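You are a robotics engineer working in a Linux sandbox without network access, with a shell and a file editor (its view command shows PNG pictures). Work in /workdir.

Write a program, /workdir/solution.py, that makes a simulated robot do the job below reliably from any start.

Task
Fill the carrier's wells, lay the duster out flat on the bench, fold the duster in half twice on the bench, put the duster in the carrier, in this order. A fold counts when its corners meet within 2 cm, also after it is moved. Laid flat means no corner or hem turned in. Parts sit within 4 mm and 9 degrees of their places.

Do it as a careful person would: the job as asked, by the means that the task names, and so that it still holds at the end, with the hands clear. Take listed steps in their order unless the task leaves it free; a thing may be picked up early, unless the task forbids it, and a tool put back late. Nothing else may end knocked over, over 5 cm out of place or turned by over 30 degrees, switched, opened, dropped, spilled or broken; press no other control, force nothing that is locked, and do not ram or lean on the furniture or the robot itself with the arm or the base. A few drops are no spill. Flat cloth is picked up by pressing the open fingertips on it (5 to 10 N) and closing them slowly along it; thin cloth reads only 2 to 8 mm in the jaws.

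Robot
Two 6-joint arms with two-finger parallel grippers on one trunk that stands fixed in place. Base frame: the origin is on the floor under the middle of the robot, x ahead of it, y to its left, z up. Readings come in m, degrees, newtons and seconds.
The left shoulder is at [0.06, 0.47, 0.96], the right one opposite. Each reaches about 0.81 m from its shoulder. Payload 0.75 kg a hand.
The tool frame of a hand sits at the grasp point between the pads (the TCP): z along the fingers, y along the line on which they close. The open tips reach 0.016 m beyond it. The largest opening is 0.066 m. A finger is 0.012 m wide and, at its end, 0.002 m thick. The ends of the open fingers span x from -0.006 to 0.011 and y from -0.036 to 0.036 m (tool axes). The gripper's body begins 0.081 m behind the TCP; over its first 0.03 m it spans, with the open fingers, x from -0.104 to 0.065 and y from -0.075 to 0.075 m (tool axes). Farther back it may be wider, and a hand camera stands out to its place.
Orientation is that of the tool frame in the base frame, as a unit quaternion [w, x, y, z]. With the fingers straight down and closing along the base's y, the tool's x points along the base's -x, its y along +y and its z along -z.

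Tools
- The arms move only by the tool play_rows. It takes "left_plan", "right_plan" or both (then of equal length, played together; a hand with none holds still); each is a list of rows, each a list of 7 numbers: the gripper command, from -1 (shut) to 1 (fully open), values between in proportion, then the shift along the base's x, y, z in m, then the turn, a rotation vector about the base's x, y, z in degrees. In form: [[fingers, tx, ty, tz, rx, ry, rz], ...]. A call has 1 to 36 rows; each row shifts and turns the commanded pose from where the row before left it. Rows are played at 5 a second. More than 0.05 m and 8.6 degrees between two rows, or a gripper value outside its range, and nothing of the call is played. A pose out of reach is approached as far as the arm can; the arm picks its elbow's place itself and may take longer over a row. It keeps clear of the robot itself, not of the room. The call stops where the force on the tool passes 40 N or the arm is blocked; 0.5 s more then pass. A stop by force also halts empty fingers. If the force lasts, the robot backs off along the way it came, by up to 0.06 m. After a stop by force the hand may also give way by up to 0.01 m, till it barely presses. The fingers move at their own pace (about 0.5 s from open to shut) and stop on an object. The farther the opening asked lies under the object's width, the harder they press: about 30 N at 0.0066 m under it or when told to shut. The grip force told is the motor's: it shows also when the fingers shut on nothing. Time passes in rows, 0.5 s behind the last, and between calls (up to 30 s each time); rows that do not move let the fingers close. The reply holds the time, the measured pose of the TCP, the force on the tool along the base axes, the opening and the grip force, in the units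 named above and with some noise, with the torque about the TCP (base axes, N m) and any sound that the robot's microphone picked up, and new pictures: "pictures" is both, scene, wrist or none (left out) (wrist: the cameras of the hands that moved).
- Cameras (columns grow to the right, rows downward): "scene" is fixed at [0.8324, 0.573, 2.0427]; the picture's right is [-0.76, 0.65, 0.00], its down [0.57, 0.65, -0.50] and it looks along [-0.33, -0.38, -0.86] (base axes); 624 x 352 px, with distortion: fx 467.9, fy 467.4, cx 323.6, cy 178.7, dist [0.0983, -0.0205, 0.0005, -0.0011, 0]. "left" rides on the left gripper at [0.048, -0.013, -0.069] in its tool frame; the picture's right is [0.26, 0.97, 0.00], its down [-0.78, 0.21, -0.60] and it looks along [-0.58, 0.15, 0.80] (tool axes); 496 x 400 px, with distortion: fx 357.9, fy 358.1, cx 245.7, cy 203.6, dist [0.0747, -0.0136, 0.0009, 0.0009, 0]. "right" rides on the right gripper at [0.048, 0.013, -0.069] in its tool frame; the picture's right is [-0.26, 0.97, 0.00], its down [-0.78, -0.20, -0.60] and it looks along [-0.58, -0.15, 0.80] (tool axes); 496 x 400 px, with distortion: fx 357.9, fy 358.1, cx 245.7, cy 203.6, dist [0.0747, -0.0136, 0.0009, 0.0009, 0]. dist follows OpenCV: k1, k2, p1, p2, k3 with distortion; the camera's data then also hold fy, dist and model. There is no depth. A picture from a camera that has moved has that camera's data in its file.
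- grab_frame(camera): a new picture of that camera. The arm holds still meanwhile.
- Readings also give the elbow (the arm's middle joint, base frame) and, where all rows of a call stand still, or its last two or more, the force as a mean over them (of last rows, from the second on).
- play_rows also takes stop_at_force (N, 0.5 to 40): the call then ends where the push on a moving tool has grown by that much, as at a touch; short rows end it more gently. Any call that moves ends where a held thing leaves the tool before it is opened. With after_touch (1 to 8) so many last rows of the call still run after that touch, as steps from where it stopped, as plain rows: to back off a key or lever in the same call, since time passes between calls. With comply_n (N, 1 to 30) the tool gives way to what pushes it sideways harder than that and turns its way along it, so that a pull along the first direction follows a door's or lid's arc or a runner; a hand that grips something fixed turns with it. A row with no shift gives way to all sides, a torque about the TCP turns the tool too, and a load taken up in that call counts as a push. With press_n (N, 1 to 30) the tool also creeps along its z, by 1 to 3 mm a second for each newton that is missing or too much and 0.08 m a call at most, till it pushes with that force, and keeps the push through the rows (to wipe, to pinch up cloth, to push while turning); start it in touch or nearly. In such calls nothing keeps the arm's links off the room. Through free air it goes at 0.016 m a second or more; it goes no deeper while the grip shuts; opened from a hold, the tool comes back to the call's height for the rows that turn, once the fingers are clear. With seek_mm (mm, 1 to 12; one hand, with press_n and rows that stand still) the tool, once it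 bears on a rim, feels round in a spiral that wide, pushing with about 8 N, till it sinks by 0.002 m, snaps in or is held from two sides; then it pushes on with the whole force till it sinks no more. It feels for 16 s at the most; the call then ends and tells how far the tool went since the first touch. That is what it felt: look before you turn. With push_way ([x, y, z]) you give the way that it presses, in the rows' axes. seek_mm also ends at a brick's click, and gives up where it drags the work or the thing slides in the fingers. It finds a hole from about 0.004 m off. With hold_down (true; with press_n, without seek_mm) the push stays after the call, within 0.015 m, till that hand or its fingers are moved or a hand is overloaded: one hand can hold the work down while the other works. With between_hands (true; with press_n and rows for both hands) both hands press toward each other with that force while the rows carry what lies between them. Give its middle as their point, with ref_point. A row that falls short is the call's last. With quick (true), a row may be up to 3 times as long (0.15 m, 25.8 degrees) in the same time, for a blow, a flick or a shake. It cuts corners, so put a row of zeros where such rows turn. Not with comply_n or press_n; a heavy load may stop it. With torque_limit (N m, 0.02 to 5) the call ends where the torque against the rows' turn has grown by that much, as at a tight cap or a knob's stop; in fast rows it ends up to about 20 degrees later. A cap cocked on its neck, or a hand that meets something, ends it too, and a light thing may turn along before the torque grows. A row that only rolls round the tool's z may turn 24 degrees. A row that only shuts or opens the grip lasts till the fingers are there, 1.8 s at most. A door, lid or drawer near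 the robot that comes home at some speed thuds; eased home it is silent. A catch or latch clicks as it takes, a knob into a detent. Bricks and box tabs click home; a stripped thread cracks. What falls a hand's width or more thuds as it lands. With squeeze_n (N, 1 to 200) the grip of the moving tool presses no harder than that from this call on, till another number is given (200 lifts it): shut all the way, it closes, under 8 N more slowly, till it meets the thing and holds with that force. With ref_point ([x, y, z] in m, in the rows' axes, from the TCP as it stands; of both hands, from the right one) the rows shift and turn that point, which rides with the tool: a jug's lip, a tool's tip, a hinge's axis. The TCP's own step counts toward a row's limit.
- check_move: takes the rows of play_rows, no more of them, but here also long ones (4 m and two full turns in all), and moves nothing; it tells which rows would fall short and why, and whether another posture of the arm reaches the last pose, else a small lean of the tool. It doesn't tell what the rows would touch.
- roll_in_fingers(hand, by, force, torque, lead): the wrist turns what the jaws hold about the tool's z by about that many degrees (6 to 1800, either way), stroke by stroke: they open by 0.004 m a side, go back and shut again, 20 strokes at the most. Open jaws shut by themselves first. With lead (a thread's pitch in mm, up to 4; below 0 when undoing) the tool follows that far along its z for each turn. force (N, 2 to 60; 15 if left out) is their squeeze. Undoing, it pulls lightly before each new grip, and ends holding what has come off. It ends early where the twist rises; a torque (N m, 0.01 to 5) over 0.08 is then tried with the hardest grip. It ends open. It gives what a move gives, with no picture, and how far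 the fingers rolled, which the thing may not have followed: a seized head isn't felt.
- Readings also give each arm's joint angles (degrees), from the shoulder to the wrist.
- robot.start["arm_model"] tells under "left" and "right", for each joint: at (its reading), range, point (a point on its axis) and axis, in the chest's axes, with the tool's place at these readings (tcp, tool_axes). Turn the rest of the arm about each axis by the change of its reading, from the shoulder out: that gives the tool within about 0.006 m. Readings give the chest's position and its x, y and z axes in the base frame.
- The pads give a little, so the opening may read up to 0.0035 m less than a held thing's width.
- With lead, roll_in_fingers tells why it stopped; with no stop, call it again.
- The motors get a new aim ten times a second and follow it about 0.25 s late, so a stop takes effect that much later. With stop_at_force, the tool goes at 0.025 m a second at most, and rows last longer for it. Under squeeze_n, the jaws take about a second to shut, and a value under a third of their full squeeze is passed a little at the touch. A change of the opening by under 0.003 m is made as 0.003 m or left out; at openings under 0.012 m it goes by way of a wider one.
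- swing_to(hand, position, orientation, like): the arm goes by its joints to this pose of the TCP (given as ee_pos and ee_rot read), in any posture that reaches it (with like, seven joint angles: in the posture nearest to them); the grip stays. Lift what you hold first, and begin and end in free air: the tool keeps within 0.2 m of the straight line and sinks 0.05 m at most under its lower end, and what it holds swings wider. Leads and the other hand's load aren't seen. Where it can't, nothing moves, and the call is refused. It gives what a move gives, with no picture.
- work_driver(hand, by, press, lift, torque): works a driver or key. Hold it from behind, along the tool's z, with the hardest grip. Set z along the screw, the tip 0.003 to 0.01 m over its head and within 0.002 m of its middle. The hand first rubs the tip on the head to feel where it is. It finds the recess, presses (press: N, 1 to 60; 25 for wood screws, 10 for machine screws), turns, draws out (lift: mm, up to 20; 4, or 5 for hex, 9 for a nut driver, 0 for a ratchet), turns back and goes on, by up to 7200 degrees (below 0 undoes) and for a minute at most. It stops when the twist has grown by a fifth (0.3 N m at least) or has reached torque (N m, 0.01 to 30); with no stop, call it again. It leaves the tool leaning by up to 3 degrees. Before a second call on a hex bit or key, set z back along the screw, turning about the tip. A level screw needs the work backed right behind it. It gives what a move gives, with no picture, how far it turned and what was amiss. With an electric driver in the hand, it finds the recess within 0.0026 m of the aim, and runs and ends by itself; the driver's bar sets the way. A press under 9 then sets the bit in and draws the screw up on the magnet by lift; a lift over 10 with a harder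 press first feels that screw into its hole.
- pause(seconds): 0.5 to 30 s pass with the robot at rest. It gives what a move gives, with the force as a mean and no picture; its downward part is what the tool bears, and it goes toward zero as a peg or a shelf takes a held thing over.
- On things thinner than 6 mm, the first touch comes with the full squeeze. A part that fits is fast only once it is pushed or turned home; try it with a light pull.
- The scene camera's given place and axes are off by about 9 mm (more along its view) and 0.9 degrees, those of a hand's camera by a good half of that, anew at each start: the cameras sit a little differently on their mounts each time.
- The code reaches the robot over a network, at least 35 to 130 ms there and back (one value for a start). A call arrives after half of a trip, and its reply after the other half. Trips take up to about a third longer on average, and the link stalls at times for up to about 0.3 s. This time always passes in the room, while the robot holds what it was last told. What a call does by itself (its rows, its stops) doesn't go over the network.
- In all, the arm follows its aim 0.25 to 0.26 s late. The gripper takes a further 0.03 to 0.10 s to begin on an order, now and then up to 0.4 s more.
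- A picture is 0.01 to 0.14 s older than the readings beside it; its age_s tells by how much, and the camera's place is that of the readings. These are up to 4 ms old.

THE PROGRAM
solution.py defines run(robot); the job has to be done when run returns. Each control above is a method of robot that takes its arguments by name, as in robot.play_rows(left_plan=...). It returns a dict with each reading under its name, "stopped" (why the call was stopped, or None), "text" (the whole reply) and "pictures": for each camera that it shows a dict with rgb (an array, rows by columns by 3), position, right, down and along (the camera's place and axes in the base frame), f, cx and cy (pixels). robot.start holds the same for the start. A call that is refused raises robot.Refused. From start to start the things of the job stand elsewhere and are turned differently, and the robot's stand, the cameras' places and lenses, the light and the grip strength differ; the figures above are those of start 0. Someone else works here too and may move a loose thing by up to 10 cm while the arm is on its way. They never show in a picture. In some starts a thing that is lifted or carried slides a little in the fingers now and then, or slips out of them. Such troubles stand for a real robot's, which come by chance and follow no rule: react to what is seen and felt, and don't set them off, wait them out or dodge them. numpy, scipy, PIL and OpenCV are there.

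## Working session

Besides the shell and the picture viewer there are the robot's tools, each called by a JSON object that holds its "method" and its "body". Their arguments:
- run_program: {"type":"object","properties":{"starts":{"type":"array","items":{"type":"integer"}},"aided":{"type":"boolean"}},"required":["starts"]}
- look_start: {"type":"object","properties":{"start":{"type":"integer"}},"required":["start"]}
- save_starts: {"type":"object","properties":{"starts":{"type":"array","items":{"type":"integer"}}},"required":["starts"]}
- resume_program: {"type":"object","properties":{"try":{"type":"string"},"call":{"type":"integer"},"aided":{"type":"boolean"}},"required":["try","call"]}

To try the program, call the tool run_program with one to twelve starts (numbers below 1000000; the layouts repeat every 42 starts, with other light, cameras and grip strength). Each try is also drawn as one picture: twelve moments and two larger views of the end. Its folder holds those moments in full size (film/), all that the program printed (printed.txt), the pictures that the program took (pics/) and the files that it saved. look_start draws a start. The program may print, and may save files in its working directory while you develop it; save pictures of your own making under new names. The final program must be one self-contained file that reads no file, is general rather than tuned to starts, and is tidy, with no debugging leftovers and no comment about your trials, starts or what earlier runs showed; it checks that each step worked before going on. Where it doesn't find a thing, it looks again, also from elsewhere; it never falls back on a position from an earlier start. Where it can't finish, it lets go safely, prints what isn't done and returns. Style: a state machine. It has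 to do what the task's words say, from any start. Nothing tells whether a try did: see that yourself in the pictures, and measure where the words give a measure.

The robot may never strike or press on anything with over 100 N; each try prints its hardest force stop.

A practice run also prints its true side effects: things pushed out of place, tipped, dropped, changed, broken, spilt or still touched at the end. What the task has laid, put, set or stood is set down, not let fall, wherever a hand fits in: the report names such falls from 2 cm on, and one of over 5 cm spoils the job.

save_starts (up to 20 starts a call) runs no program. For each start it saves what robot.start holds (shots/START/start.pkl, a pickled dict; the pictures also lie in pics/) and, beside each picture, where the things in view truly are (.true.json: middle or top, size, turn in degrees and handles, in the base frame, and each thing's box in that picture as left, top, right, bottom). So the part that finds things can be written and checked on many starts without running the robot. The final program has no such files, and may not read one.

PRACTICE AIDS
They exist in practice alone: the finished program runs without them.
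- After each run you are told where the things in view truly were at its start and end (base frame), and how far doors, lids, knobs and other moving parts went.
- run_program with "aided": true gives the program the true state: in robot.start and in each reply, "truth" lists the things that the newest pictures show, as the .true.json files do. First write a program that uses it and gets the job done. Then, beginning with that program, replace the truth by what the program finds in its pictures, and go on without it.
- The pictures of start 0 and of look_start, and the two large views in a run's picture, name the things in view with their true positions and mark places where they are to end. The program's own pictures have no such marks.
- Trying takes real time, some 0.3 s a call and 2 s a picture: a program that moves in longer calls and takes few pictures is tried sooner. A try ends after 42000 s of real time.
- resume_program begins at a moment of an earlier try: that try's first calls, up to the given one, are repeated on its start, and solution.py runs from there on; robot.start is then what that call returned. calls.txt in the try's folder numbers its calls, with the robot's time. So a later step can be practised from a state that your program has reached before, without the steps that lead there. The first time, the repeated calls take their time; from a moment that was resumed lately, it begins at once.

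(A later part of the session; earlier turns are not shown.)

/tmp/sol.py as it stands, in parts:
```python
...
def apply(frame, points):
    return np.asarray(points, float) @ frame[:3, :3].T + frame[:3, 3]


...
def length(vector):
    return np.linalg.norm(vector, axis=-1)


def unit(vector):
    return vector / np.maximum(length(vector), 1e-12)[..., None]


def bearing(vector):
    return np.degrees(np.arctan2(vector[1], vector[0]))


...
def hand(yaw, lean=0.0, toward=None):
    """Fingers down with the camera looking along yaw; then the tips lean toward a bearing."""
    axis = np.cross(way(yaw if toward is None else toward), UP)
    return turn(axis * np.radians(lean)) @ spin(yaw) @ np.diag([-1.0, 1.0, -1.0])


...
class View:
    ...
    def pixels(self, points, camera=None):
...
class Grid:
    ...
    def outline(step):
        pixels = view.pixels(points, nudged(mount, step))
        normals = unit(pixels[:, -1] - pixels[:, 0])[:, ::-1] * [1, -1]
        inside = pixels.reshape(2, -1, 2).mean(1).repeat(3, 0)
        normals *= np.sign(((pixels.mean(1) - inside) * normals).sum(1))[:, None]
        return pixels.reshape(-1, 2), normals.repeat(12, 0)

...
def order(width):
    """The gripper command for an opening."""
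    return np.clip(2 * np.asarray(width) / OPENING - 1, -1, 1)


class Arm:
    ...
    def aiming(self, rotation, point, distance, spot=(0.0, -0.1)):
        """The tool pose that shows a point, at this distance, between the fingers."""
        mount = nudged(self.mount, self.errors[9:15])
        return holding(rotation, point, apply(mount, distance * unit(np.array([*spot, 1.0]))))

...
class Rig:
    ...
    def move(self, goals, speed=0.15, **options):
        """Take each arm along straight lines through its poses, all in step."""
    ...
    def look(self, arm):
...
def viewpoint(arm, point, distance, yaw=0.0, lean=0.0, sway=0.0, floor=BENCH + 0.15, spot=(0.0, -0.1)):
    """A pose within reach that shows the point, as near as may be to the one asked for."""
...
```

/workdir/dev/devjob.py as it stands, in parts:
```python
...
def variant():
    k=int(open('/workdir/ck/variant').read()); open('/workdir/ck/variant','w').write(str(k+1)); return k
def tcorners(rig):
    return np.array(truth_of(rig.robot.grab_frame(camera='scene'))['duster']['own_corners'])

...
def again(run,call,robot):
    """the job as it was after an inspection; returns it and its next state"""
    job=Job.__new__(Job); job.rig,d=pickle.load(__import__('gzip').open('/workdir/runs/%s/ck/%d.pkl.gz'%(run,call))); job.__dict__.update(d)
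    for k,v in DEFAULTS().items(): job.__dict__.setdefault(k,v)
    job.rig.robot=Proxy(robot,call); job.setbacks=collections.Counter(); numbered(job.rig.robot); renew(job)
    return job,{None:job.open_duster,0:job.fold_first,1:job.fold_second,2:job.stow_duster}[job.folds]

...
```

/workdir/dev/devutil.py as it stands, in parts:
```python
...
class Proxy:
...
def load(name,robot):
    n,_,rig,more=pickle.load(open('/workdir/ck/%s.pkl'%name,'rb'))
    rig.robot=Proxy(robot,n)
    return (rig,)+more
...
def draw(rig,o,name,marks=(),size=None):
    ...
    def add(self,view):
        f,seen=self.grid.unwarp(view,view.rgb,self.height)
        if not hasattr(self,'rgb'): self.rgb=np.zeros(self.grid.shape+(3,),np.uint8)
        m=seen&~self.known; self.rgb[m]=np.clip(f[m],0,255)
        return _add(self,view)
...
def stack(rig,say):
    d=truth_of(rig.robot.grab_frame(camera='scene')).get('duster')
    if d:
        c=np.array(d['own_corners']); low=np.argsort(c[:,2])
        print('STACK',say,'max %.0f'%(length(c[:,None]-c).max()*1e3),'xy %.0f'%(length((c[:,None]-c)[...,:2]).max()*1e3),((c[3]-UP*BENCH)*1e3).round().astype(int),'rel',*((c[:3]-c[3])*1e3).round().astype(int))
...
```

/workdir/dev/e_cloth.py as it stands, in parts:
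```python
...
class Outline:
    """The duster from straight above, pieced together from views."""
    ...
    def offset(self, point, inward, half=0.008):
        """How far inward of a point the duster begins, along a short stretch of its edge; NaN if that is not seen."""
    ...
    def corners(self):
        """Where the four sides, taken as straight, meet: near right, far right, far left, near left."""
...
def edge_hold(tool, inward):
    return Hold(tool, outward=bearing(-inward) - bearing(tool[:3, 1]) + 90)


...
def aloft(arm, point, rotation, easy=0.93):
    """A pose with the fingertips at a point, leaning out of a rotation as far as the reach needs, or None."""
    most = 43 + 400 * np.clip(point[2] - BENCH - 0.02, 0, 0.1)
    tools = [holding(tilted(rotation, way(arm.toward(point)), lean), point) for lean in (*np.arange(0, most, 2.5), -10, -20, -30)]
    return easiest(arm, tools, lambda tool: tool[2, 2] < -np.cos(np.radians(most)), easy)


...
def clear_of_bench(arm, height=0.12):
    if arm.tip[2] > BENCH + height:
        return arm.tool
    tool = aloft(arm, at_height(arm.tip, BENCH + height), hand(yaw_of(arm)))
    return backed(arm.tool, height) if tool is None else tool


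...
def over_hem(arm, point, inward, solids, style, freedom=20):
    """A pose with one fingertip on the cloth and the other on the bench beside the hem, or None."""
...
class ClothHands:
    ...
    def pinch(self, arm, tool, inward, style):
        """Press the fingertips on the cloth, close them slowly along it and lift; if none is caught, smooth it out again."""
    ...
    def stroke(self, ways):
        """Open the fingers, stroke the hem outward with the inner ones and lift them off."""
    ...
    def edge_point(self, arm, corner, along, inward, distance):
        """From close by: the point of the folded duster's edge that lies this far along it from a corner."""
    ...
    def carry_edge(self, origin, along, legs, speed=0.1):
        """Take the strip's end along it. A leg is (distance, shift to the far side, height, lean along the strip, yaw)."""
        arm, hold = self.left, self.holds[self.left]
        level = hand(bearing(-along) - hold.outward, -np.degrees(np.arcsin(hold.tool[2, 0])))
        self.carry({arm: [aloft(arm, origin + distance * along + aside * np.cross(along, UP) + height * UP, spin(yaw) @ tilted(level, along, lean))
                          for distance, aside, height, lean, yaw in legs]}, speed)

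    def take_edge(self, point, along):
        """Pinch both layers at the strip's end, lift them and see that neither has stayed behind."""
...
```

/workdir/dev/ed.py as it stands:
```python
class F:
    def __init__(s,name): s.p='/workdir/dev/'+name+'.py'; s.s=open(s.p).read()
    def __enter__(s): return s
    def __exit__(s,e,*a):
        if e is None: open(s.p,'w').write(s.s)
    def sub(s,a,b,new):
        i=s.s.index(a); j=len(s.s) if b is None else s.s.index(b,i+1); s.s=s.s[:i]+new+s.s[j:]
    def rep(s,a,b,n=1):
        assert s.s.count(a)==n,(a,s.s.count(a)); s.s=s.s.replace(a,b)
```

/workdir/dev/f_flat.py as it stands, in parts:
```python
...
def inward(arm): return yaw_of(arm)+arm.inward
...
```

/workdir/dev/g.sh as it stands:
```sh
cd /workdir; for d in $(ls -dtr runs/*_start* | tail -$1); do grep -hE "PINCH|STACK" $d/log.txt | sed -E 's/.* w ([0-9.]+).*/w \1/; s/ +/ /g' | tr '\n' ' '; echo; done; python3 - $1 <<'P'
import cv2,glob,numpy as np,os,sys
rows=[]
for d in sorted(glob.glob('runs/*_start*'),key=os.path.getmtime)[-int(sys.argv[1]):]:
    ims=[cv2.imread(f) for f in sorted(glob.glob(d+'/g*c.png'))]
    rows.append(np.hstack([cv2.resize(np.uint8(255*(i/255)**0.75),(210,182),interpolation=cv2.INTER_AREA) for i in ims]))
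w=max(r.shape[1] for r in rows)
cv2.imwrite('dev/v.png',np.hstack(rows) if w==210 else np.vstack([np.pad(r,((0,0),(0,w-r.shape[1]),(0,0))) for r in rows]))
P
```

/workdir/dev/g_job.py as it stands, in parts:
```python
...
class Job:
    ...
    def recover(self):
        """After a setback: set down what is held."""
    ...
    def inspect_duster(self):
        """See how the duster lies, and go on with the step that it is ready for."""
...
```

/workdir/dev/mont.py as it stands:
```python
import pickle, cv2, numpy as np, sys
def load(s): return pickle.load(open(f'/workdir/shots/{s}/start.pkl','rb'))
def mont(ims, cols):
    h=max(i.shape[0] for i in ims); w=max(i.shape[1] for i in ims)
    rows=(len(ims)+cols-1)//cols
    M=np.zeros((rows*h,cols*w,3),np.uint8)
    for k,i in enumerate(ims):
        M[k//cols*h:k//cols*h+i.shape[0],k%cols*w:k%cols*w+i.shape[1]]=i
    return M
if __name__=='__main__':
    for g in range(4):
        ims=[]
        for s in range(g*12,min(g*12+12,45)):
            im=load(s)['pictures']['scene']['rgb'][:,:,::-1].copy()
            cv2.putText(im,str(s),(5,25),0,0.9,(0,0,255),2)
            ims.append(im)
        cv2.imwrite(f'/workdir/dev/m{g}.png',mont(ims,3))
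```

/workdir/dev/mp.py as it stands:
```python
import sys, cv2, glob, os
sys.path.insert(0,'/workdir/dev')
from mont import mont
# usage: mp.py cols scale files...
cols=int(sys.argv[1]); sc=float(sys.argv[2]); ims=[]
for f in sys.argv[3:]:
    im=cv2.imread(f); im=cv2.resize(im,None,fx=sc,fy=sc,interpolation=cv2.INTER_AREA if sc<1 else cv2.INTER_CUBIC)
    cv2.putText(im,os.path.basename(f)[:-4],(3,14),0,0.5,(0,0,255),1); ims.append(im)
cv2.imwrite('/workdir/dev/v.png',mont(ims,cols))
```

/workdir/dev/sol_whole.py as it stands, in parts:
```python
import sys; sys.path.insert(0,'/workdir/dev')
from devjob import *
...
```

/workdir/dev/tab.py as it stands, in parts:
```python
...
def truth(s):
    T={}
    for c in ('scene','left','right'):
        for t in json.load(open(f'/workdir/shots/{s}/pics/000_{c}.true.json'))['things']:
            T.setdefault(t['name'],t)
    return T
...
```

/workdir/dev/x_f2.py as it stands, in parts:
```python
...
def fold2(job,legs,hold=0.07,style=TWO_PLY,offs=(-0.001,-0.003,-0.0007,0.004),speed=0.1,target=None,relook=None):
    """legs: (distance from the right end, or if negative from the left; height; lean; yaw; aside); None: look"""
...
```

```bash
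cd /workdir/dev; cat >> x_f2.py <<'E'

def film(job,p,k0=0.3):
    rig=job.rig; v=rig.look(rig.right); q=v.pixels(p).ravel(); k=length(p-v.eye)/k0
    cv2.imwrite('g%04dc.png'%rig.robot.n,np.uint8(np.clip(cv2.warpAffine(v.rgb,np.array([[k,0,150-k*q[0]],[0,k,130-k*q[1]]]),(300,260)),0,255))[::-1,::-1,::-1])
def sweep(job,corners,opening=0.02,lean=25,heights=(0.011,0.012,0.016,0.03),off=0.0):
    h=job.hands; rig=job.rig; arm=h.left; d=unit(corners[2]-corners[0]); P=[corners[0]+s*(corners[2]-corners[0])+off*np.cross(UP,d) for s in (0.3,0.55,0.75,1.0)]
    rot=hand(bearing(d),lean)
    rig.move({rig.right:viewpoint(rig.right,corners.mean(0),0.42,0,25,floor=BENCH+0.15,spot=(0,-0.2))},speed=0.3)
    rig.move({arm:[aloft(arm,P[0]+UP*z,rot) for z in (0.09,0.04)]},grips={arm:order(opening)})
    for p,z in zip(P,heights):
        rig.move({arm:aloft(arm,p+UP*z,rot)},speed=0.06); film(job,corners.mean(0)+0.02*UP); print('PINCHZ %.0f'%((arm.tip[2]-BENCH)*1e3))
    rig.move({arm:clear_of_bench(arm)}); film(job,corners.mean(0)+0.02*UP); stack(rig,'swept')
E
cat > ../solution.py <<'E'
import sys; sys.path.insert(0,'/workdir/dev')
from x_f2 import *
@guarded
def run(robot):
    job,st=again('166_start45',282,robot); h=job.hands; rig=job.rig; corners=job.outline.corners(); arm=h.left; along=unit(corners[3]-corners[0]); ahead=np.cross(along,UP); R=h.right
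    left=corners[3]+0.063*ahead+0.003*along; right=corners[0]+0.0693*ahead+0.004*along
    p=right+0.05*along+0.02*ahead+0.02*UP
    rig.move({R:viewpoint(R,p,0.4,0,30,floor=BENCH+0.15,spot=(0,-0.2))},speed=0.3); film(job,p)
    tool=over_hem(arm,right,along,h.solids,TWO_PLY); h.pinch(arm,tool,along,TWO_PLY); h.holds[arm]=edge_hold(tool,along); film(job,p)
    for leg in [(0.06,0,0.045,0,0),(0.075,0,0.068,0,0),(0.12,0,0.08,-30,0)]: h.carry_edge(right,along,[leg]); film(job,p)
    h.carry_edge(left,along,[(-0.16,0,0.078,-45,0),(-0.1,0,0.064,-35,0),(-0.072,0,0.052,-30,0)]); h.carry_edge(left,along,[(-0.038,0,0.018,-30,0)],0.05); h.stroke({arm:along}); h.holds.clear(); stack(rig,'end')
    job.expected=(job.expected+corners[2:].mean(0))/2; job.inspect_duster(); print('PINCHR',job.outline.rumpled)
    sweep(job,job.outline.corners())
E
sed -i 's/rows.append(np.hstack(\[\(.*\) for i in ims\]))/rows+=[np.hstack([\1 for i in ims[j:j+7]]) for j in range(0,len(ims),7)]/' g.sh; grep -n rows g.sh | head -3
```

```text
3:rows=[]
6:    rows+=[np.hstack([cv2.resize(np.uint8(255*(i/255)**0.75),(210,182),interpolation=cv2.INTER_AREA) for i in ims[j:j+7]]) for j in range(0,len(ims),7)]
7:w=max(r.shape[1] for r in rows)
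```

{"method": "resume_program", "body": {"try": "166_start45", "call": 282, "aided": true}}

```text
start 45: the program ran to its end; ended at 511 s after 37 calls; force stops 0; side effects: none; picture: runs/177_start45/film.png
truly, at the start (base frame, m): screen spray middle [0.518, -0.439, 0.796], turned -95.0 degrees; contact cleaner middle [0.529, -0.309, 0.791], turned -95.0 degrees; dusting brush middle [0.539, -0.185, 0.784], turned -95.0 degrees; heat paste middle [0.513, -0.503, 0.767], turned -95.0 degrees; solder dispenser middle [0.523, -0.374, 0.775], turned -95.0 degrees; fuse pack middle [0.534, -0.244, 0.77], turned -95.0 degrees; duster middle [0.478, 0.113, 0.761], its own corners [[0.453, 0.121, 0.741], [0.393, 0.057, 0.761], [0.601, 0.076, 0.741], [0.523, 0.215, 0.742]], 24% lying open; carrier top [0.347, -0.264, 0.744], turned -95.0 degrees; house-call carrier middle [0.342, -0.329, 0.757], turned -95.0 degrees; long steel tray middle [0.526, -0.344, 0.746], turned -95.0 degrees
truly, at the end (base frame, m): screen spray middle [0.407, -0.414, 0.796], turned -54.0 degrees; contact cleaner middle [0.403, -0.477, 0.791], turned -119.0 degrees; dusting brush middle [0.339, -0.408, 0.784], turned -120.0 degrees; heat paste middle [0.335, -0.472, 0.767], turned 141.0 degrees; solder dispenser middle [0.27, -0.402, 0.775], turned -90.0 degrees; fuse pack middle [0.263, -0.464, 0.77], turned -95.0 degrees; duster middle [0.45, 0.308, 0.745], its own corners [[0.377, 0.39, 0.743], [0.384, 0.389, 0.754], [0.395, 0.397, 0.746], [0.379, 0.389, 0.741]], 27% lying open; bench top [0.535, -0.265, 0.74], turned -95.0 degrees; carrier top [0.348, -0.264, 0.744], turned -95.0 degrees; blue plug middle [0.594, 0.518, 0.746], turned -95.0 degrees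; blue lead middle [0.464, 0.528, 0.743]; white plug middle [0.602, 0.573, 0.746], turned -95.0 degrees; white lead middle [0.468, 0.583, 0.743]; blue plug middle [0.333, 0.54, 0.746], turned -95.0 degrees; yellow plug middle [0.598, 0.628, 0.746], turned -95.0 degrees; yellow lead middle [0.473, 0.638, 0.743]
```

```bash
cd /workdir; dev/g.sh 1
```

```text
w 6.3 303 STACK end max 18 xy 17 [352 368 1] rel [-2 1 2] [ 5 0 13] [15 4 8] 306 PINCHR 0.001424 310 PINCHZ 10 312 PINCHZ 11 314 PINCHZ 15 316 PINCHZ 29 319 STACK swept max 20 xy 19 [379 389 1] rel [-2 1 2] [ 5 0 13] [16 8 5] 
```

View /workdir/dev/v.png

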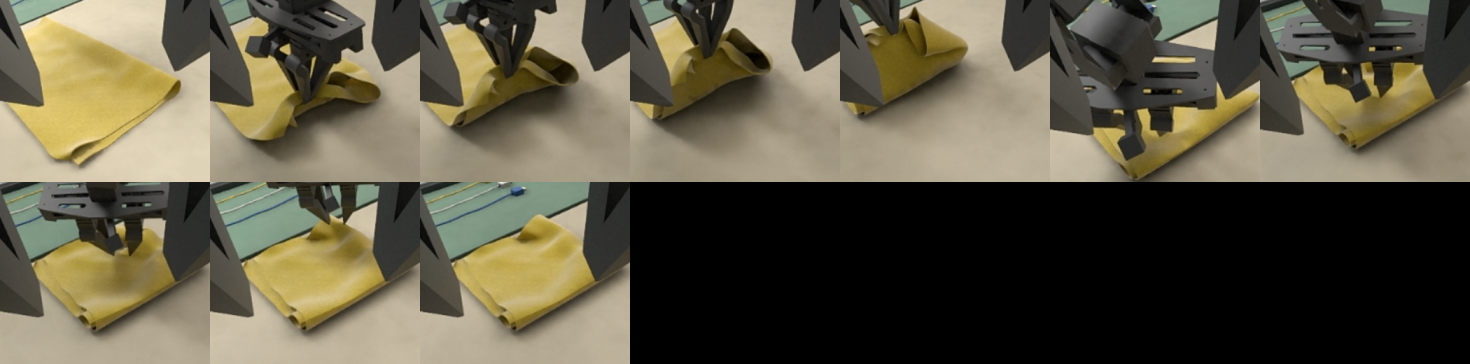

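```bash
cd /workdir/dev; echo 0 > ../ck/variant; cat > ../solution.py <<'E'
import sys; sys.path.insert(0,'/workdir/dev')
from x_f2 import *
@guarded
def run(robot):
    job,st=again('166_start45',282,robot); k=variant(); end=[[(-0.1,0.066,-40),(-0.072,0.052,-30)],[(-0.038,0.018,-30)]]
    if k==0: fold2(job,[[(0.07,0.055,0,5,0.02),(0.085,0.066,-10,15,0.045)],[(0.125,0.08,-30,25,0.05)],[(0.17,0.085,-50,30,0.04)],[(-0.13,0.076,-50,15,0.018)]]+end,target=0.063)
    if k==1: fold2(job,[[(0.07,0.055,0,5,0.015),(0.085,0.068,-10,10,0.03)],[(0.125,0.082,-30,15,0.035)],[(0.17,0.085,-50,15,0.025)],[(-0.13,0.076,-50,0,0.0)]]+end,hold=0.08,target=0.074)
E
```

```text
(no output)
```

{"method": "resume_program", "body": {"try": "166_start45", "call": 282, "aided": true}}

```text
start 45: the program ran to its end; ended at 488 s after 24 calls; force stops 0; side effects: none; picture: runs/178_start45/film.png
truly, at the start (base frame, m): screen spray middle [0.518, -0.439, 0.796], turned -95.0 degrees; contact cleaner middle [0.529, -0.309, 0.791], turned -95.0 degrees; dusting brush middle [0.539, -0.185, 0.784], turned -95.0 degrees; heat paste middle [0.513, -0.503, 0.767], turned -95.0 degrees; solder dispenser middle [0.523, -0.374, 0.775], turned -95.0 degrees; fuse pack middle [0.534, -0.244, 0.77], turned -95.0 degrees; duster middle [0.478, 0.113, 0.761], its own corners [[0.453, 0.121, 0.741], [0.393, 0.057, 0.761], [0.601, 0.076, 0.741], [0.523, 0.215, 0.742]], 24% lying open; carrier top [0.347, -0.264, 0.744], turned -95.0 degrees; house-call carrier middle [0.342, -0.329, 0.757], turned -95.0 degrees; long steel tray middle [0.526, -0.344, 0.746], turned -95.0 degrees
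truly, at the end (base frame, m): screen spray middle [0.407, -0.414, 0.796], turned -54.0 degrees; contact cleaner middle [0.403, -0.477, 0.791], turned -119.0 degrees; dusting brush middle [0.339, -0.408, 0.784], turned -120.0 degrees; heat paste middle [0.335, -0.472, 0.767], turned 141.0 degrees; solder dispenser middle [0.27, -0.402, 0.775], turned -90.0 degrees; fuse pack middle [0.263, -0.464, 0.77], turned -95.0 degrees; duster middle [0.426, 0.29, 0.745], its own corners [[0.341, 0.355, 0.743], [0.347, 0.364, 0.753], [0.349, 0.364, 0.745], [0.342, 0.355, 0.741]], 27% lying open; bench top [0.535, -0.265, 0.74], turned -95.0 degrees; carrier top [0.348, -0.264, 0.744], turned -95.0 degrees; blue lead middle [0.464, 0.528, 0.743]; blue plug middle [0.333, 0.54, 0.746], turned -95.0 degrees; white lead middle [0.468, 0.583, 0.743]; blue plug middle [0.594, 0.518, 0.746], turned -95.0 degrees; white plug middle [0.602, 0.573, 0.746], turned -95.0 degrees; yellow lead middle [0.473, 0.638, 0.743]; yellow plug middle [0.598, 0.628, 0.746], turned -95.0 degrees
```

{"method": "resume_program", "body": {"try": "166_start45", "call": 282, "aided": true}}

```text
start 45: the program ran to its end; ended at 487 s after 24 calls; force stops 0; side effects: none; picture: runs/179_start45/film.png
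truly, at the start (base frame, m): screen spray middle [0.518, -0.439, 0.796], turned -95.0 degrees; contact cleaner middle [0.529, -0.309, 0.791], turned -95.0 degrees; dusting brush middle [0.539, -0.185, 0.784], turned -95.0 degrees; heat paste middle [0.513, -0.503, 0.767], turned -95.0 degrees; solder dispenser middle [0.523, -0.374, 0.775], turned -95.0 degrees; fuse pack middle [0.534, -0.244, 0.77], turned -95.0 degrees; duster middle [0.478, 0.113, 0.761], its own corners [[0.453, 0.121, 0.741], [0.393, 0.057, 0.761], [0.601, 0.076, 0.741], [0.523, 0.215, 0.742]], 24% lying open; carrier top [0.347, -0.264, 0.744], turned -95.0 degrees; house-call carrier middle [0.342, -0.329, 0.757], turned -95.0 degrees; long steel tray middle [0.526, -0.344, 0.746], turned -95.0 degrees
truly, at the end (base frame, m): screen spray middle [0.407, -0.414, 0.796], turned -54.0 degrees; contact cleaner middle [0.403, -0.477, 0.791], turned -119.0 degrees; dusting brush middle [0.339, -0.408, 0.784], turned -120.0 degrees; heat paste middle [0.335, -0.472, 0.767], turned 141.0 degrees; solder dispenser middle [0.27, -0.402, 0.775], turned -90.0 degrees; fuse pack middle [0.263, -0.464, 0.77], turned -95.0 degrees; duster middle [0.417, 0.289, 0.748], its own corners [[0.359, 0.395, 0.742], [0.411, 0.335, 0.744], [0.296, 0.21, 0.741], [0.359, 0.393, 0.741]], 32% lying open; bench top [0.535, -0.265, 0.74], turned -95.0 degrees; carrier top [0.348, -0.264, 0.744], turned -95.0 degrees; blue lead middle [0.464, 0.528, 0.743]; blue plug middle [0.333, 0.54, 0.746], turned -95.0 degrees; white lead middle [0.468, 0.583, 0.743]; blue plug middle [0.594, 0.518, 0.746], turned -95.0 degrees; white plug middle [0.602, 0.573, 0.746], turned -95.0 degrees; yellow lead middle [0.473, 0.638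, 0.743]
```

```bash
cd /workdir; dev/g.sh 2; python3 - <<'E'
import cv2,glob,numpy as np
v=cv2.imread('dev/v.png'); d=cv2.resize(cv2.imread(glob.glob('runs/176*/*drag*')[0]),(v.shape[0],)*2); cv2.imwrite('dev/v.png',np.hstack([v,d]))
E
```

```text
w 4.0 292 PINCHDRAG [-10 -21] 294 PINCHDRAG [-11 -22] 296 PINCHDRAG [-11 -22] 298 PINCHDRAG [-11 -22] 300 PINCHDRAG [-11 -22] 305 PINCHDRAG [-12 -20] 306 STACK end max 16 xy 12 [342 355 1] rel [-1 0 2] [ 5 9 12] [7 9 4] 
w 10.9 292 PINCHDRAG [ -2 -16] 294 PINCHDRAG [ -2 -16] 296 PINCHDRAG [ -2 -16] 298 PINCHDRAG [ -2 -15] 300 PINCHDRAG [ -2 -14] 305 PINCHDRAG [ 5 18] 306 STACK end max 195 xy 195 [359 393 1] rel [0 2 1] [ 52 -58 3] [ -63 -183 0] 
```

View /workdir/dev/v.png

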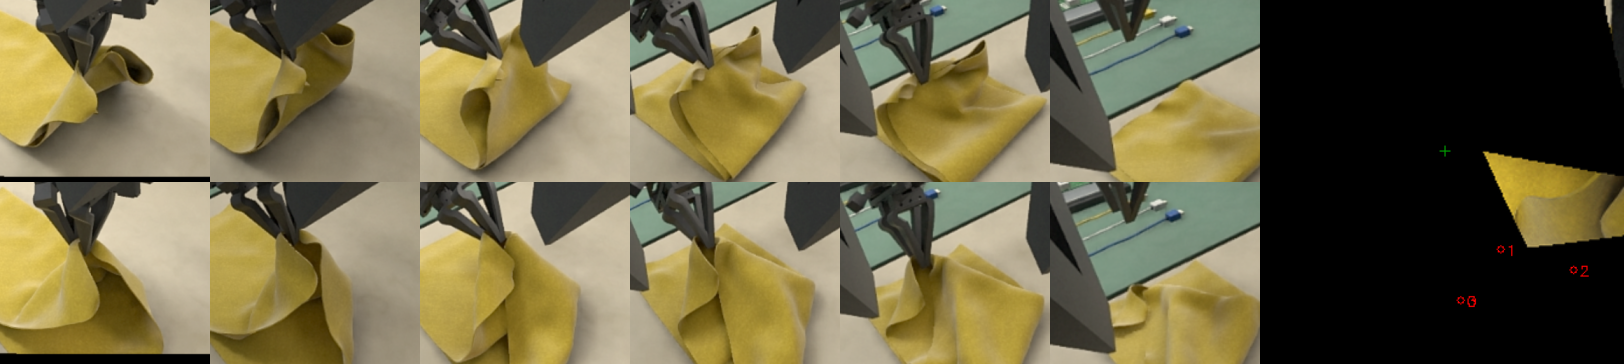

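```bash
cd /workdir/dev; cat > t59.py <<'E'
from replay import *
T=[]
for f in sorted(glob.glob('/workdir/runs/178*/views/*.pkl'))[:3]+sorted(glob.glob('/workdir/runs/177*/views/*.pkl'))[3:4]:
    v=pickle.load(open(f,'rb')); c=np.array(v.truth['duster']['own_corners']); im=np.uint8(np.clip(v.rgb[...,::-1],0,255)).copy(); im[~v.clear]//=2
    cv2.circle(im,tuple(int(x) for x in v.pixels(c[3]).ravel()),5,(0,0,255)); T.append(cv2.resize(im[::-1,::-1],None,fx=0.7,fy=0.7)); print(v.eye)
cv2.imwrite('v.png',np.hstack(T))
E
python3 t59.py; grep -n "def park" -A14 d_setup.py
```

```text
6:def park(rig, *arms):
7-    """Take the hands up, then back beside the shoulders."""
8-    goals = {}
9-    for arm in arms:
10-        side = np.sign(arm.shoulder[1])
11-        rest = pose(hand(10 * side), (arm.shoulder[0] + 0.27, arm.shoulder[1] + 0.06 * side, BENCH + 0.27))
12-        lifted = shifted(arm.tool, UP * max(0.0, BENCH + 0.2 - arm.tool[2, 3]))
13-        while arm.stretch(lifted) > 0.97:
14-            lifted = shifted(lifted, -0.01 * way(arm.toward(lifted[:3, 3])))
15-        if length(gap(arm.tool, rest)[3:]) > 0.02:
16-            goals[arm] = [lifted, rest]
17-    if goals:
18-        rig.move(goals, speed=0.2)
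19-
20-Traceback (most recent call last):
  File "/workdir/dev/t59.py", line 5, in <module>
    cv2.circle(im,tuple(int(x) for x in v.pixels(c[3]).ravel()),5,(0,0,255)); T.append(cv2.resize(im[::-1,::-1],None,fx=0.7,fy=0.7)); print(v.eye)
                                                                                                  ~~^^^^^^^^^^^
IndexError: too many indices for array: array is 1-dimensional, but 2 were indexed
```

View /workdir/dev/v.png

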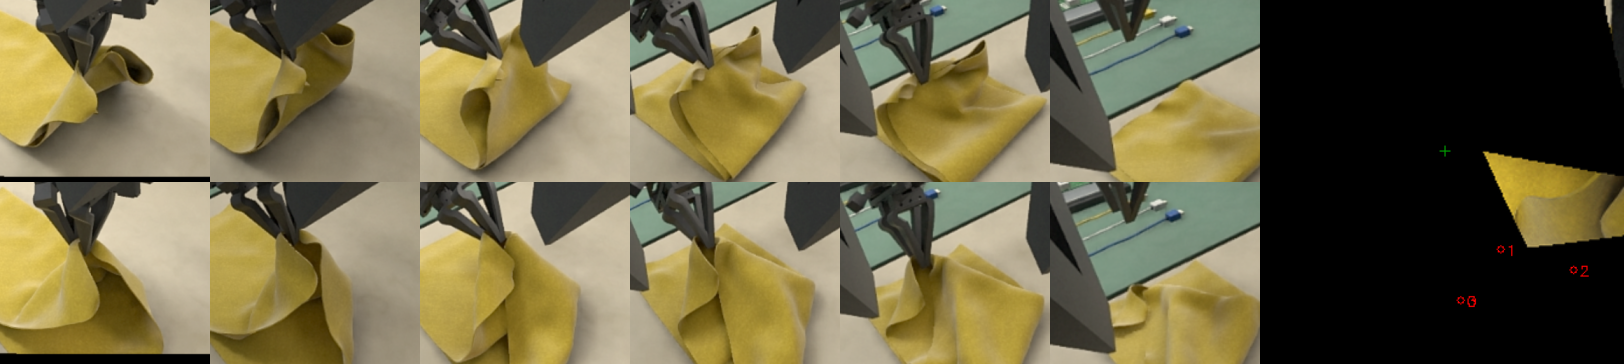

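```bash
cd /workdir/dev; head -12 replay.py
```

```text
import sys,glob,json,re
from devjob import *
from PIL import Image
def views_of(run,rig,first=0):
    out=[]
    for f in sorted(glob.glob('/workdir/runs/%s/pics/*_[lr]*.png'%run),key=lambda f:int(os.path.basename(f).split('_')[0])):
        n,side=os.path.basename(f)[:-4].split('_'); n=int(n)
        if n<first: continue
        d=json.load(open(f[:-4]+'.json')); d['rgb']=np.array(Image.open(f).convert('RGB')); arm=getattr(rig,side); v=View(d)
        told=v.told@inverse(arm.mount); j=arm.TYPICAL+np.radians([arm.toward(told[:3,3])*arm.axes[0][2],0,0,0,0,wrap(arm.toward(told[:3,3])-bearing(told[:3,1])+90)*arm.axes[0][2]])
        v.joints=arm.solve(told,j); v.tool=arm.tool_at(v.joints); v.pose=arm.camera_at(v); v.rgb=v.rgb*arm.balance; v.n=n; v.side=side; v.tip=apply(v.tool,TIP); hide_fingers(v,0.066); out.append(v)
    return out
```

```bash
cd /workdir/dev; sed -i 's/im=np.uint8(np.clip(v.rgb\[...,::-1\],0,255)).copy(); im\[~v.clear\]\/\/=2/im=cv2.imdecode(v.rgb,1)[...,::-1].copy()/' t59.py; python3 t59.py
```

```text
[ 0.2094 -0.0641  1.0816]
[ 0.2094 -0.0641  1.0817]
[ 0.2094 -0.0641  1.0817]
[ 0.1982 -0.1802  0.9915]
```

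View /workdir/dev/v.png

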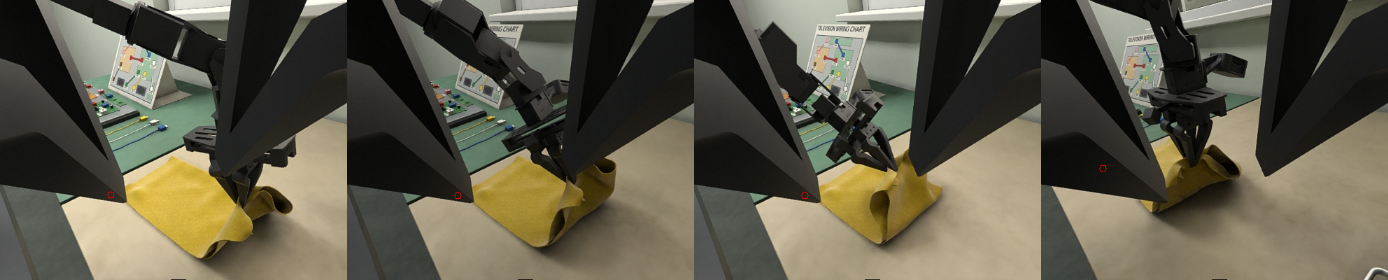

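```bash
cd /workdir/dev; cat > /tmp/e.py <<'E'
from ed import F
with F('e_cloth') as f:
    f.sub('TIGHT = ','# Where a hold was taken','''
# A way to pinch: the opening, how closely the hand follows the inner finger, by how many degrees it tilts onto the
# outer finger, and the width above which the fingers are stuck on a fold whose inner layers are loose.
Pinch = collections.namedtuple("Pinch", "opening follow tilt most", defaults=(0.0, 0.0, OPENING))
ONE_PLY, TWO_PLY = Pinch(0.036, 0.7, 3.2), Pinch(0.056, 1.0, 3.2, 0.007)

''')
    f.rep("Pinch(opening, 0, 0)","Pinch(opening)")
    f.rep("if arm.width >= HELD + 0.0003:","if HELD + 0.0003 <= arm.width < style.most:")
    f.rep("lift; if none is caught, smooth it out again.","lift; without a good hold, smooth it out again.")
    f.rep("[(0.078, 0.017, 0.067, 0, 0)], speed=0.09)","[(0.07, 0.02, 0.055, 0, 5), (0.085, 0.043, 0.066, -10, 15)])")
    f.sub('    def fold_strip(','    # -------- putting the folded','''    def watch_corner(self, corner, first, second):
        """How far off its place the right hand's camera sees a corner, where sides of these directions meet."""
        outline = Outline(corner, 0.12, 0.001).add(self.rig.look(self.right))
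        draw(self.rig, outline, 'watch', [corner])  # DEV
        return outline.offset(corner + 0.035 * second, first, 0.012) * first + outline.offset(corner + 0.05 * first, second) * second

    def fold_strip(self, corners):
        """With the left hand, bring the strip's right end onto its left end.

        A swerve keeps the loose far corner from falling inward. It drags the lower half a little, which the right hand watches."""
        arm, along = self.left, unit(corners[3] - corners[0])
        ahead = np.cross(along, UP)
        right = self.edge_point(arm, corners[0], ahead, along, 0.07)
        left = self.edge_point(arm, corners[3], ahead, -along, 0.066)
        self.rig.move({self.right: viewpoint(self.right, corners[3], 0.66, 8, 25, spot=(0.0, -0.2))}, speed=0.25, grips={self.right: 1})
        before = self.watch_corner(corners[3], -along, ahead)
        self.take_edge(right, along)
        self.carry_edge(right, along, [(0.125, 0.048, 0.08, -30, 25)])
        dragged = np.nan_to_num(self.watch_corner(corners[3], -along, ahead) - before)
        print('   DRAGGED', (dragged[:2] * 1e3).round(), self.right.tip)  # DEV
        left = left + 0.7 * dragged
        self.carry_edge(left, along, [(-0.16, 0.045, 0.085, -50, 30), (-0.125, 0.022, 0.076, -50, 15), (-0.097, 0, 0.066, -40, 0), (-0.069, 0, 0.052, -30, 0)])
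        self.carry_edge(left, along, [(-0.035, 0, 0.018, -30, 0)], speed=0.05)
        self.stroke({arm: along})
        self.holds.clear()

''')
E
PYTHONPATH=. python3 /tmp/e.py; cat > t60.py <<'E'
from devjob import *
import gzip
for f in ('166_start45/ck/282','166_start46/ck/400','138_start13/ck/281','139_start3/ck/318','153_start34/ck/315'):
    rig,d=pickle.load(gzip.open('/workdir/runs/%s.pkl.gz'%f)); c=d['outline'].corners(); R=rig.right
    T=viewpoint(R,c[3],0.66,8,25,spot=(0,-0.2)); print(c[0,:2],c[3,:2],'tip',apply(T,TIP),'eye',apply(T,R.mount[:3,3]),'z',T[:3,2])
E
python3 t60.py; cat > ../solution.py <<'E'
import sys; sys.path.insert(0,'/workdir/dev')
from devjob import *
@guarded
def run(robot):
    job,st=again('166_start45',282,robot); print('STACK0',tcorners(job.rig)[3])
    for i in range(3):
        try: st()
        except Setback as e: print('x: %s'%e); job.recover()()
        stack(job.rig,'end'); st=job.inspect_duster()
        if st!=job.fold_second: break
E
```

```text
[0.3144 0.0329] [0.3638 0.3718] tip [ 0.1879 -0.0242  1.1028] eye [ 0.1557 -0.0957  1.1619] z [ 0.1435  0.3975 -0.9063]
[0.2935 0.0438] [0.3142 0.3793] tip [ 0.1657 -0.0279  1.1023] eye [ 0.1376 -0.1012  1.1616] z [ 0.1212  0.4049 -0.9063]
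[0.2964 0.0391] [0.3132 0.3719] tip [ 0.1648 -0.0355  1.1023] eye [ 0.1367 -0.1086  1.1617] z [ 0.1217  0.4047 -0.9063]
[0.32   0.0406] [0.357  0.3668] tip [ 0.1813 -0.0259  1.109 ] eye [ 0.1494 -0.0978  1.1683] z [ 0.1414  0.3983 -0.9063]
[0.301  0.0008] [0.301  0.3411] tip [ 0.1508 -0.0517  1.1104] eye [ 0.1228 -0.1252  1.1697] z [ 0.1203  0.4051 -0.9063]
```

```bash
cd /workdir/dev; cat > /tmp/e.py <<'E'
from ed import F
with F('e_cloth') as f:
    f.rep("""        self.rig.move({self.right: viewpoint(self.right, corners[3], 0.66, 8, 25, spot=(0.0, -0.2))}, speed=0.25, grips={self.right: 1})
""","""        lookout = self.right.aiming(hand(bearing(along), 30), corners[3], 0.62, (0.0, -0.2))
        self.rig.move({self.right: lookout}, speed=0.25, grips={self.right: 1})
""")
E
PYTHONPATH=. python3 /tmp/e.py; sed -i 's/T=viewpoint(R,c\[3\],0.66,8,25,spot=(0,-0.2))/T=R.aiming(hand(bearing(c[3]-c[0]),30),c[3],0.62,(0,-0.2))/; s/,.z.,T\[:3,2\]/,R.reaches(T)/' t60.py; python3 t60.py
```

```text
[0.3144 0.0329] [0.3638 0.3718] tip [ 0.2439 -0.0392  1.0442] eye [ 0.22   -0.1185  1.0969] True
[0.2935 0.0438] [0.3142 0.3793] tip [ 0.2341 -0.0416  1.0433] eye [ 0.2168 -0.1227  1.0961] True
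[0.2964 0.0391] [0.3132 0.3719] tip [ 0.2383 -0.0501  1.0433] eye [ 0.2221 -0.1313  1.0962] True
[0.32   0.0406] [0.357  0.3668] tip [ 0.2483 -0.0448  1.0503] eye [ 0.2268 -0.125   1.1032] True
[0.301  0.0008] [0.301  0.3411] tip [ 0.2427 -0.071   1.0525] eye [ 0.2305 -0.1532  1.1054] True
```

{"method": "resume_program", "body": {"try": "166_start45", "call": 282, "aided": true}}

```text
start 45: the program ran to its end; ended at 499 s after 29 calls; force stops 0; side effects: none; picture: runs/180_start45/film.png
truly, at the start (base frame, m): screen spray middle [0.518, -0.439, 0.796], turned -95.0 degrees; contact cleaner middle [0.529, -0.309, 0.791], turned -95.0 degrees; dusting brush middle [0.539, -0.185, 0.784], turned -95.0 degrees; heat paste middle [0.513, -0.503, 0.767], turned -95.0 degrees; solder dispenser middle [0.523, -0.374, 0.775], turned -95.0 degrees; fuse pack middle [0.534, -0.244, 0.77], turned -95.0 degrees; duster middle [0.478, 0.113, 0.761], its own corners [[0.453, 0.121, 0.741], [0.393, 0.057, 0.761], [0.601, 0.076, 0.741], [0.523, 0.215, 0.742]], 24% lying open; carrier top [0.347, -0.264, 0.744], turned -95.0 degrees; house-call carrier middle [0.342, -0.329, 0.757], turned -95.0 degrees; long steel tray middle [0.526, -0.344, 0.746], turned -95.0 degrees
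truly, at the end (base frame, m): screen spray middle [0.407, -0.414, 0.796], turned -54.0 degrees; contact cleaner middle [0.403, -0.477, 0.791], turned -119.0 degrees; dusting brush middle [0.339, -0.408, 0.784], turned -120.0 degrees; heat paste middle [0.335, -0.472, 0.767], turned 141.0 degrees; solder dispenser middle [0.27, -0.402, 0.775], turned -90.0 degrees; fuse pack middle [0.263, -0.464, 0.77], turned -95.0 degrees; duster middle [0.409, 0.169, 0.743], its own corners [[0.346, 0.342, 0.743], [0.323, 0.021, 0.741], [0.326, 0.01, 0.753], [0.346, 0.341, 0.741]], 51% lying open; bench top [0.535, -0.265, 0.74], turned -95.0 degrees; carrier top [0.348, -0.264, 0.744], turned -95.0 degrees; house-call carrier middle [0.342, -0.329, 0.757], turned -95.0 degrees; folded blue t-shirt middle [0.382, -0.738, 0.769], turned -94.0 degrees; folded blue t-shirt middle [0.388, -0.746, 0.749], turned -96.0 degrees; long steel tray middle [0.526, -0.344, 0.746], turned -95.0 degrees
```

{"method": "resume_program", "body": {"try": "166_start45", "call": 282, "aided": true}}

```text
start 45: the program ran to its end; ended at 496 s after 26 calls; force stops 0; side effects: none; picture: runs/181_start45/film.png
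truly, at the start (base frame, m): screen spray middle [0.518, -0.439, 0.796], turned -95.0 degrees; contact cleaner middle [0.529, -0.309, 0.791], turned -95.0 degrees; dusting brush middle [0.539, -0.185, 0.784], turned -95.0 degrees; heat paste middle [0.513, -0.503, 0.767], turned -95.0 degrees; solder dispenser middle [0.523, -0.374, 0.775], turned -95.0 degrees; fuse pack middle [0.534, -0.244, 0.77], turned -95.0 degrees; duster middle [0.478, 0.113, 0.761], its own corners [[0.453, 0.121, 0.741], [0.393, 0.057, 0.761], [0.601, 0.076, 0.741], [0.523, 0.215, 0.742]], 24% lying open; carrier top [0.347, -0.264, 0.744], turned -95.0 degrees; house-call carrier middle [0.342, -0.329, 0.757], turned -95.0 degrees; long steel tray middle [0.526, -0.344, 0.746], turned -95.0 degrees
truly, at the end (base frame, m): screen spray middle [0.407, -0.414, 0.796], turned -54.0 degrees; contact cleaner middle [0.403, -0.477, 0.791], turned -119.0 degrees; dusting brush middle [0.339, -0.408, 0.784], turned -120.0 degrees; heat paste middle [0.335, -0.472, 0.767], turned 141.0 degrees; solder dispenser middle [0.27, -0.402, 0.775], turned -90.0 degrees; fuse pack middle [0.263, -0.464, 0.77], turned -95.0 degrees; duster middle [0.427, 0.282, 0.747], its own corners [[0.343, 0.349, 0.743], [0.374, 0.338, 0.744], [0.354, 0.36, 0.766], [0.343, 0.346, 0.741]], 25% lying open; bench top [0.535, -0.265, 0.74], turned -95.0 degrees; carrier top [0.348, -0.264, 0.744], turned -95.0 degrees; house-call carrier middle [0.342, -0.329, 0.757], turned -95.0 degrees; folded blue t-shirt middle [0.382, -0.738, 0.769], turned -94.0 degrees; folded blue t-shirt middle [0.388, -0.746, 0.749], turned -96.0 degrees; long steel tray middle [0.526, -0.344, 0.746], turned -95.0 degrees
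```

```bash
cd /workdir; for r in 180 181; do grep -hE "STACK|DRAGGED|BEHIND|SPREAD|SHAPE|STATE|PINCH|CRASH|: " runs/$r*/log.txt | sed -E 's/PINCH.* w /w /; s/ +/ /g' | cut -c1-150; done; python3 dev/mp.py 6 0.6 runs/18[01]*/top*watch* runs/18[01]*/top*_[2N]*.png
```

```text
283 STACK0 [0.354 0.375 0.741]
295 w 11.2 
299 x: the fingers got no hold of the duster
302 STACK end max 333 xy 333 [346 341 1] rel [0 1 2] [ -23 -320 0] [ -20 -331 12]
309 SHAPE area 0.0574 sides [174. 340. 166. 334.] corners [-14. -4. -4. -3.] strays [-8. -4. -2. -2.] [6. 2. 3. 4.] at [0.3124 0.0089]
311 SPREAD 0 33
311 STATE folds None t=499
283 STACK0 [0.354 0.375 0.741]
295 w 2.6 
297 BEHIND 0 0
299 DRAGGED [-11. -29.] [ 0.2461 -0.0372 1.0437]
305 STACK end max 37 xy 33 [343 346 1] rel [0 3 2] [31 -8 3] [11 14 25]
308 SHAPE area 0.0279 sides [172. 153. 168. 179.] corners [ -8. -1. 0. -17.] strays [ -4. -2. -10. -9.] [2. 7. 3. 3.] at [0.3597 0.1847]
308 STATE folds None t=496[ WARN:0@0.009] global loadsave.cpp:275 findDecoder imread_('runs/18[01]*/top*watch*'): can't open/read file: check file path/integrity
Traceback (most recent call last):
  File "/workdir/dev/mp.py", line 7, in <module>
    im=cv2.imread(f); im=cv2.resize(im,None,fx=sc,fy=sc,interpolation=cv2.INTER_AREA if sc<1 else cv2.INTER_CUBIC)
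                         ~~~~~~~~~~^^^^^^^^^^^^^^^^^^^^^^^^^^^^^^^^^^^^^^^^^^^^^^^^^^^^^^^^^^^^^^^^^^^^^^^^^^^^^^^
cv2.error: OpenCV(4.12.0) /io/opencv/modules/imgproc/src/resize.cpp:4208: error: (-215:Assertion failed) !ssize.empty() in function 'resize'
```

View /workdir/dev/v.png

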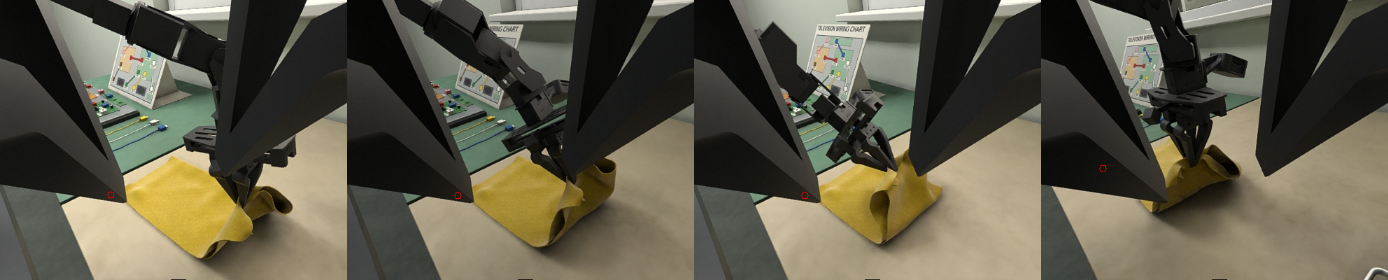

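```bash
cd /workdir; grep -hE "EDGE|PINCH" runs/166_start45/log.txt runs/176*/log.txt runs/18[01]*/log.txt | grep -B2 -E "tip \[0.3[89]. 0.0[67]" | sed -E 's/lean.* w /w /; s/ +/ /g' | tr '\n' ';'; echo; for r in 172 175 177 178 179; do grep -h "PINCH l" runs/$r*/log.txt | sed -E 's/lean.* w /w /; s/ +/ /g'; done; sed -n 1,47p dev/x_pin.py | cut -c1-200 | head -30; ls runs | sed -n '125,140p' | tr '\n' ' '
```

```text
284 EDGE -0.0010 -0.0030;286 EDGE -0.0007 0.0040;292 PINCH l t=469 tip [0.392 0.071 0.765] w 3.0 ;--;285 EDGE -0.0010 -0.0027;287 EDGE -0.0007 0.0045;293 PINCH l t=469 tip [0.392 0.07 0.762] w 3.3 ;285 EDGE -0.0007 0.0045;287 EDGE -0.0012 -0.0025;295 PINCH l t=475 tip [0.392 0.068 0.764] w 11.2 ;285 EDGE -0.0007 0.0045;287 EDGE -0.0015 -0.0025;295 PINCH l t=474 tip [0.39 0.07 0.762] w 2.6 ;
289 PINCH l t=464 tip [0.389 0.068 0.765] w 4.6 
289 PINCH l t=464 tip [0.388 0.07 0.762] w 5.6 
290 PINCH l t=467 tip [0.389 0.071 0.764] w 6.3 
289 PINCH l t=464 tip [0.389 0.068 0.766] w 4.0 
289 PINCH l t=464 tip [0.399 0.067 0.762] w 10.9 
from x_corner import *
def pinned(job,name,style,pin=0.035,lip=0.008,force=7,share=0.5,back=True,pics=True):
    h=job.hands; rig=job.rig; R=rig.right; L=rig.left; q=job.outline.corners(); X=unit(q[1]-q[0]); Y=np.cross(UP,X); park(rig,L)
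    p=h.edge_point(R,q[0],X,Y,SIDE/2*share); c0=tcorners(rig)
    T=over_hem(R,p+(LIP-lip)*Y,Y,h.solids,style); C=unit(at_height(T[:3,1],0))
    h.press_on(L,holding(tilted(hand(bearing(C)-90),-C,45),p+(style.opening-lip+pin)*C),0,5)
    h.press_on(R,T,style.opening,force)
    widths=np.r_[np.arange(style.opening,0.006,-0.005),0,0]; P=[pinching(T,Y,style,max(w,0.004)) for w in widths]
    rows=[[float(v) for v in (order(w),*gap(a,b)[3:],*np.degrees(gap(a,b)[:3]))] for w,a,b in zip(widths[1:],P,P[1:])]; k=len(rows)-5
    if pics: rig.take(rig.robot.play_rows(right_plan=rows[:k],press_n=force,push_way=DOWN)); R.grip=rows[k-1][0]; crop(rig,R)
    rig.take(rig.robot.play_rows(right_plan=rows[k*pics:],press_n=force,push_way=DOWN)); R.grip=-1.0
    if rig.reply['stopped']: rig.set_grip(R,0)
    if pics: crop(rig,R)
    c1=tcorners(rig); w1=R.width
    rig.move({L:[shifted(L.tool,UP*0.02),backed(shifted(L.tool,UP*0.02),0.12)]},speed=0.1)
    rig.move({R:shifted(R.tool,UP*0.025)},speed=0.08); h.holds[R]=Hold(T,outward=bearing(-Y)-bearing(T[:3,1])+90)
    h.carry_edge(R,p,Y,[(0.06,0.06,15),(-0.005,0.062,15)],speed=0.07); crop(rig,R); w=R.width; c2=tcorners(rig)
    rel=lambda c:(((c-c0)[:3]-(c-c0)[3])@Y*1e3).round().astype(int)
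    print('STACK',name,'w %.1f %.1f push %.0f'%(w1*1e3,w*1e3,(c1-c0)[3]@Y*1e3),rel(c1),'drag %.0f'%((c2-c0)[3]@Y*1e3),rel(c2))
    if not back: return
    h.carry_edge(R,p,Y,[(0.01,0.04,5)],speed=0.07); rig.set_grip(R,0.05); h.carry_edge(R,p,Y,[(0.0,0.05,0),(-0.03,0.07,0)]); h.holds.clear(); park(rig,R)
    c=tcorners(rig); d=c0[3]-c[3]; a=q[2:].mean(0)-d-0.04*Y
    h.slide(L,[aloft(L,at_height(s,BENCH),hand(bearing(-Y))) for s in (a,a+d)],0.066); stack(rig,'back')
def shut(rig,R,T,Y,style,force=7,step=0.005):
    widths=np.r_[np.arange(style.opening,0.006,-step),0,0]; P=[pinching(T,Y,style,max(w,0.004)) for w in widths]
    rows=[[float(v) for v in (order(w),*gap(a,b)[3:],*np.degrees(gap(a,b)[:3]))] for w,a,b in zip(widths[1:],P,P[1:])]
    rig.take(rig.robot.play_rows(right_plan=rows,press_n=force,push_way=DOWN)); R.grip=-1.0
    if rig.reply['stopped']: rig.set_grip(R,0)
def worked(job,styles,pin=0.1,lip=0.008,share=0.5,stop=True):
    h=job.hands; rig=job.rig; R=rig.right; L=rig.left; q=job.outline.corners(); X=unit(q[1]-q[0]); Y=np.cross(UP,X); park(rig,L)
103_start13 104_start13 105_start13 106_start13 107_start13 108_start13 109_start13 110_start13 111_start13 112_start13 113_start13 114_start13 115_start13 116_start13 117_start13 118_start13 
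```

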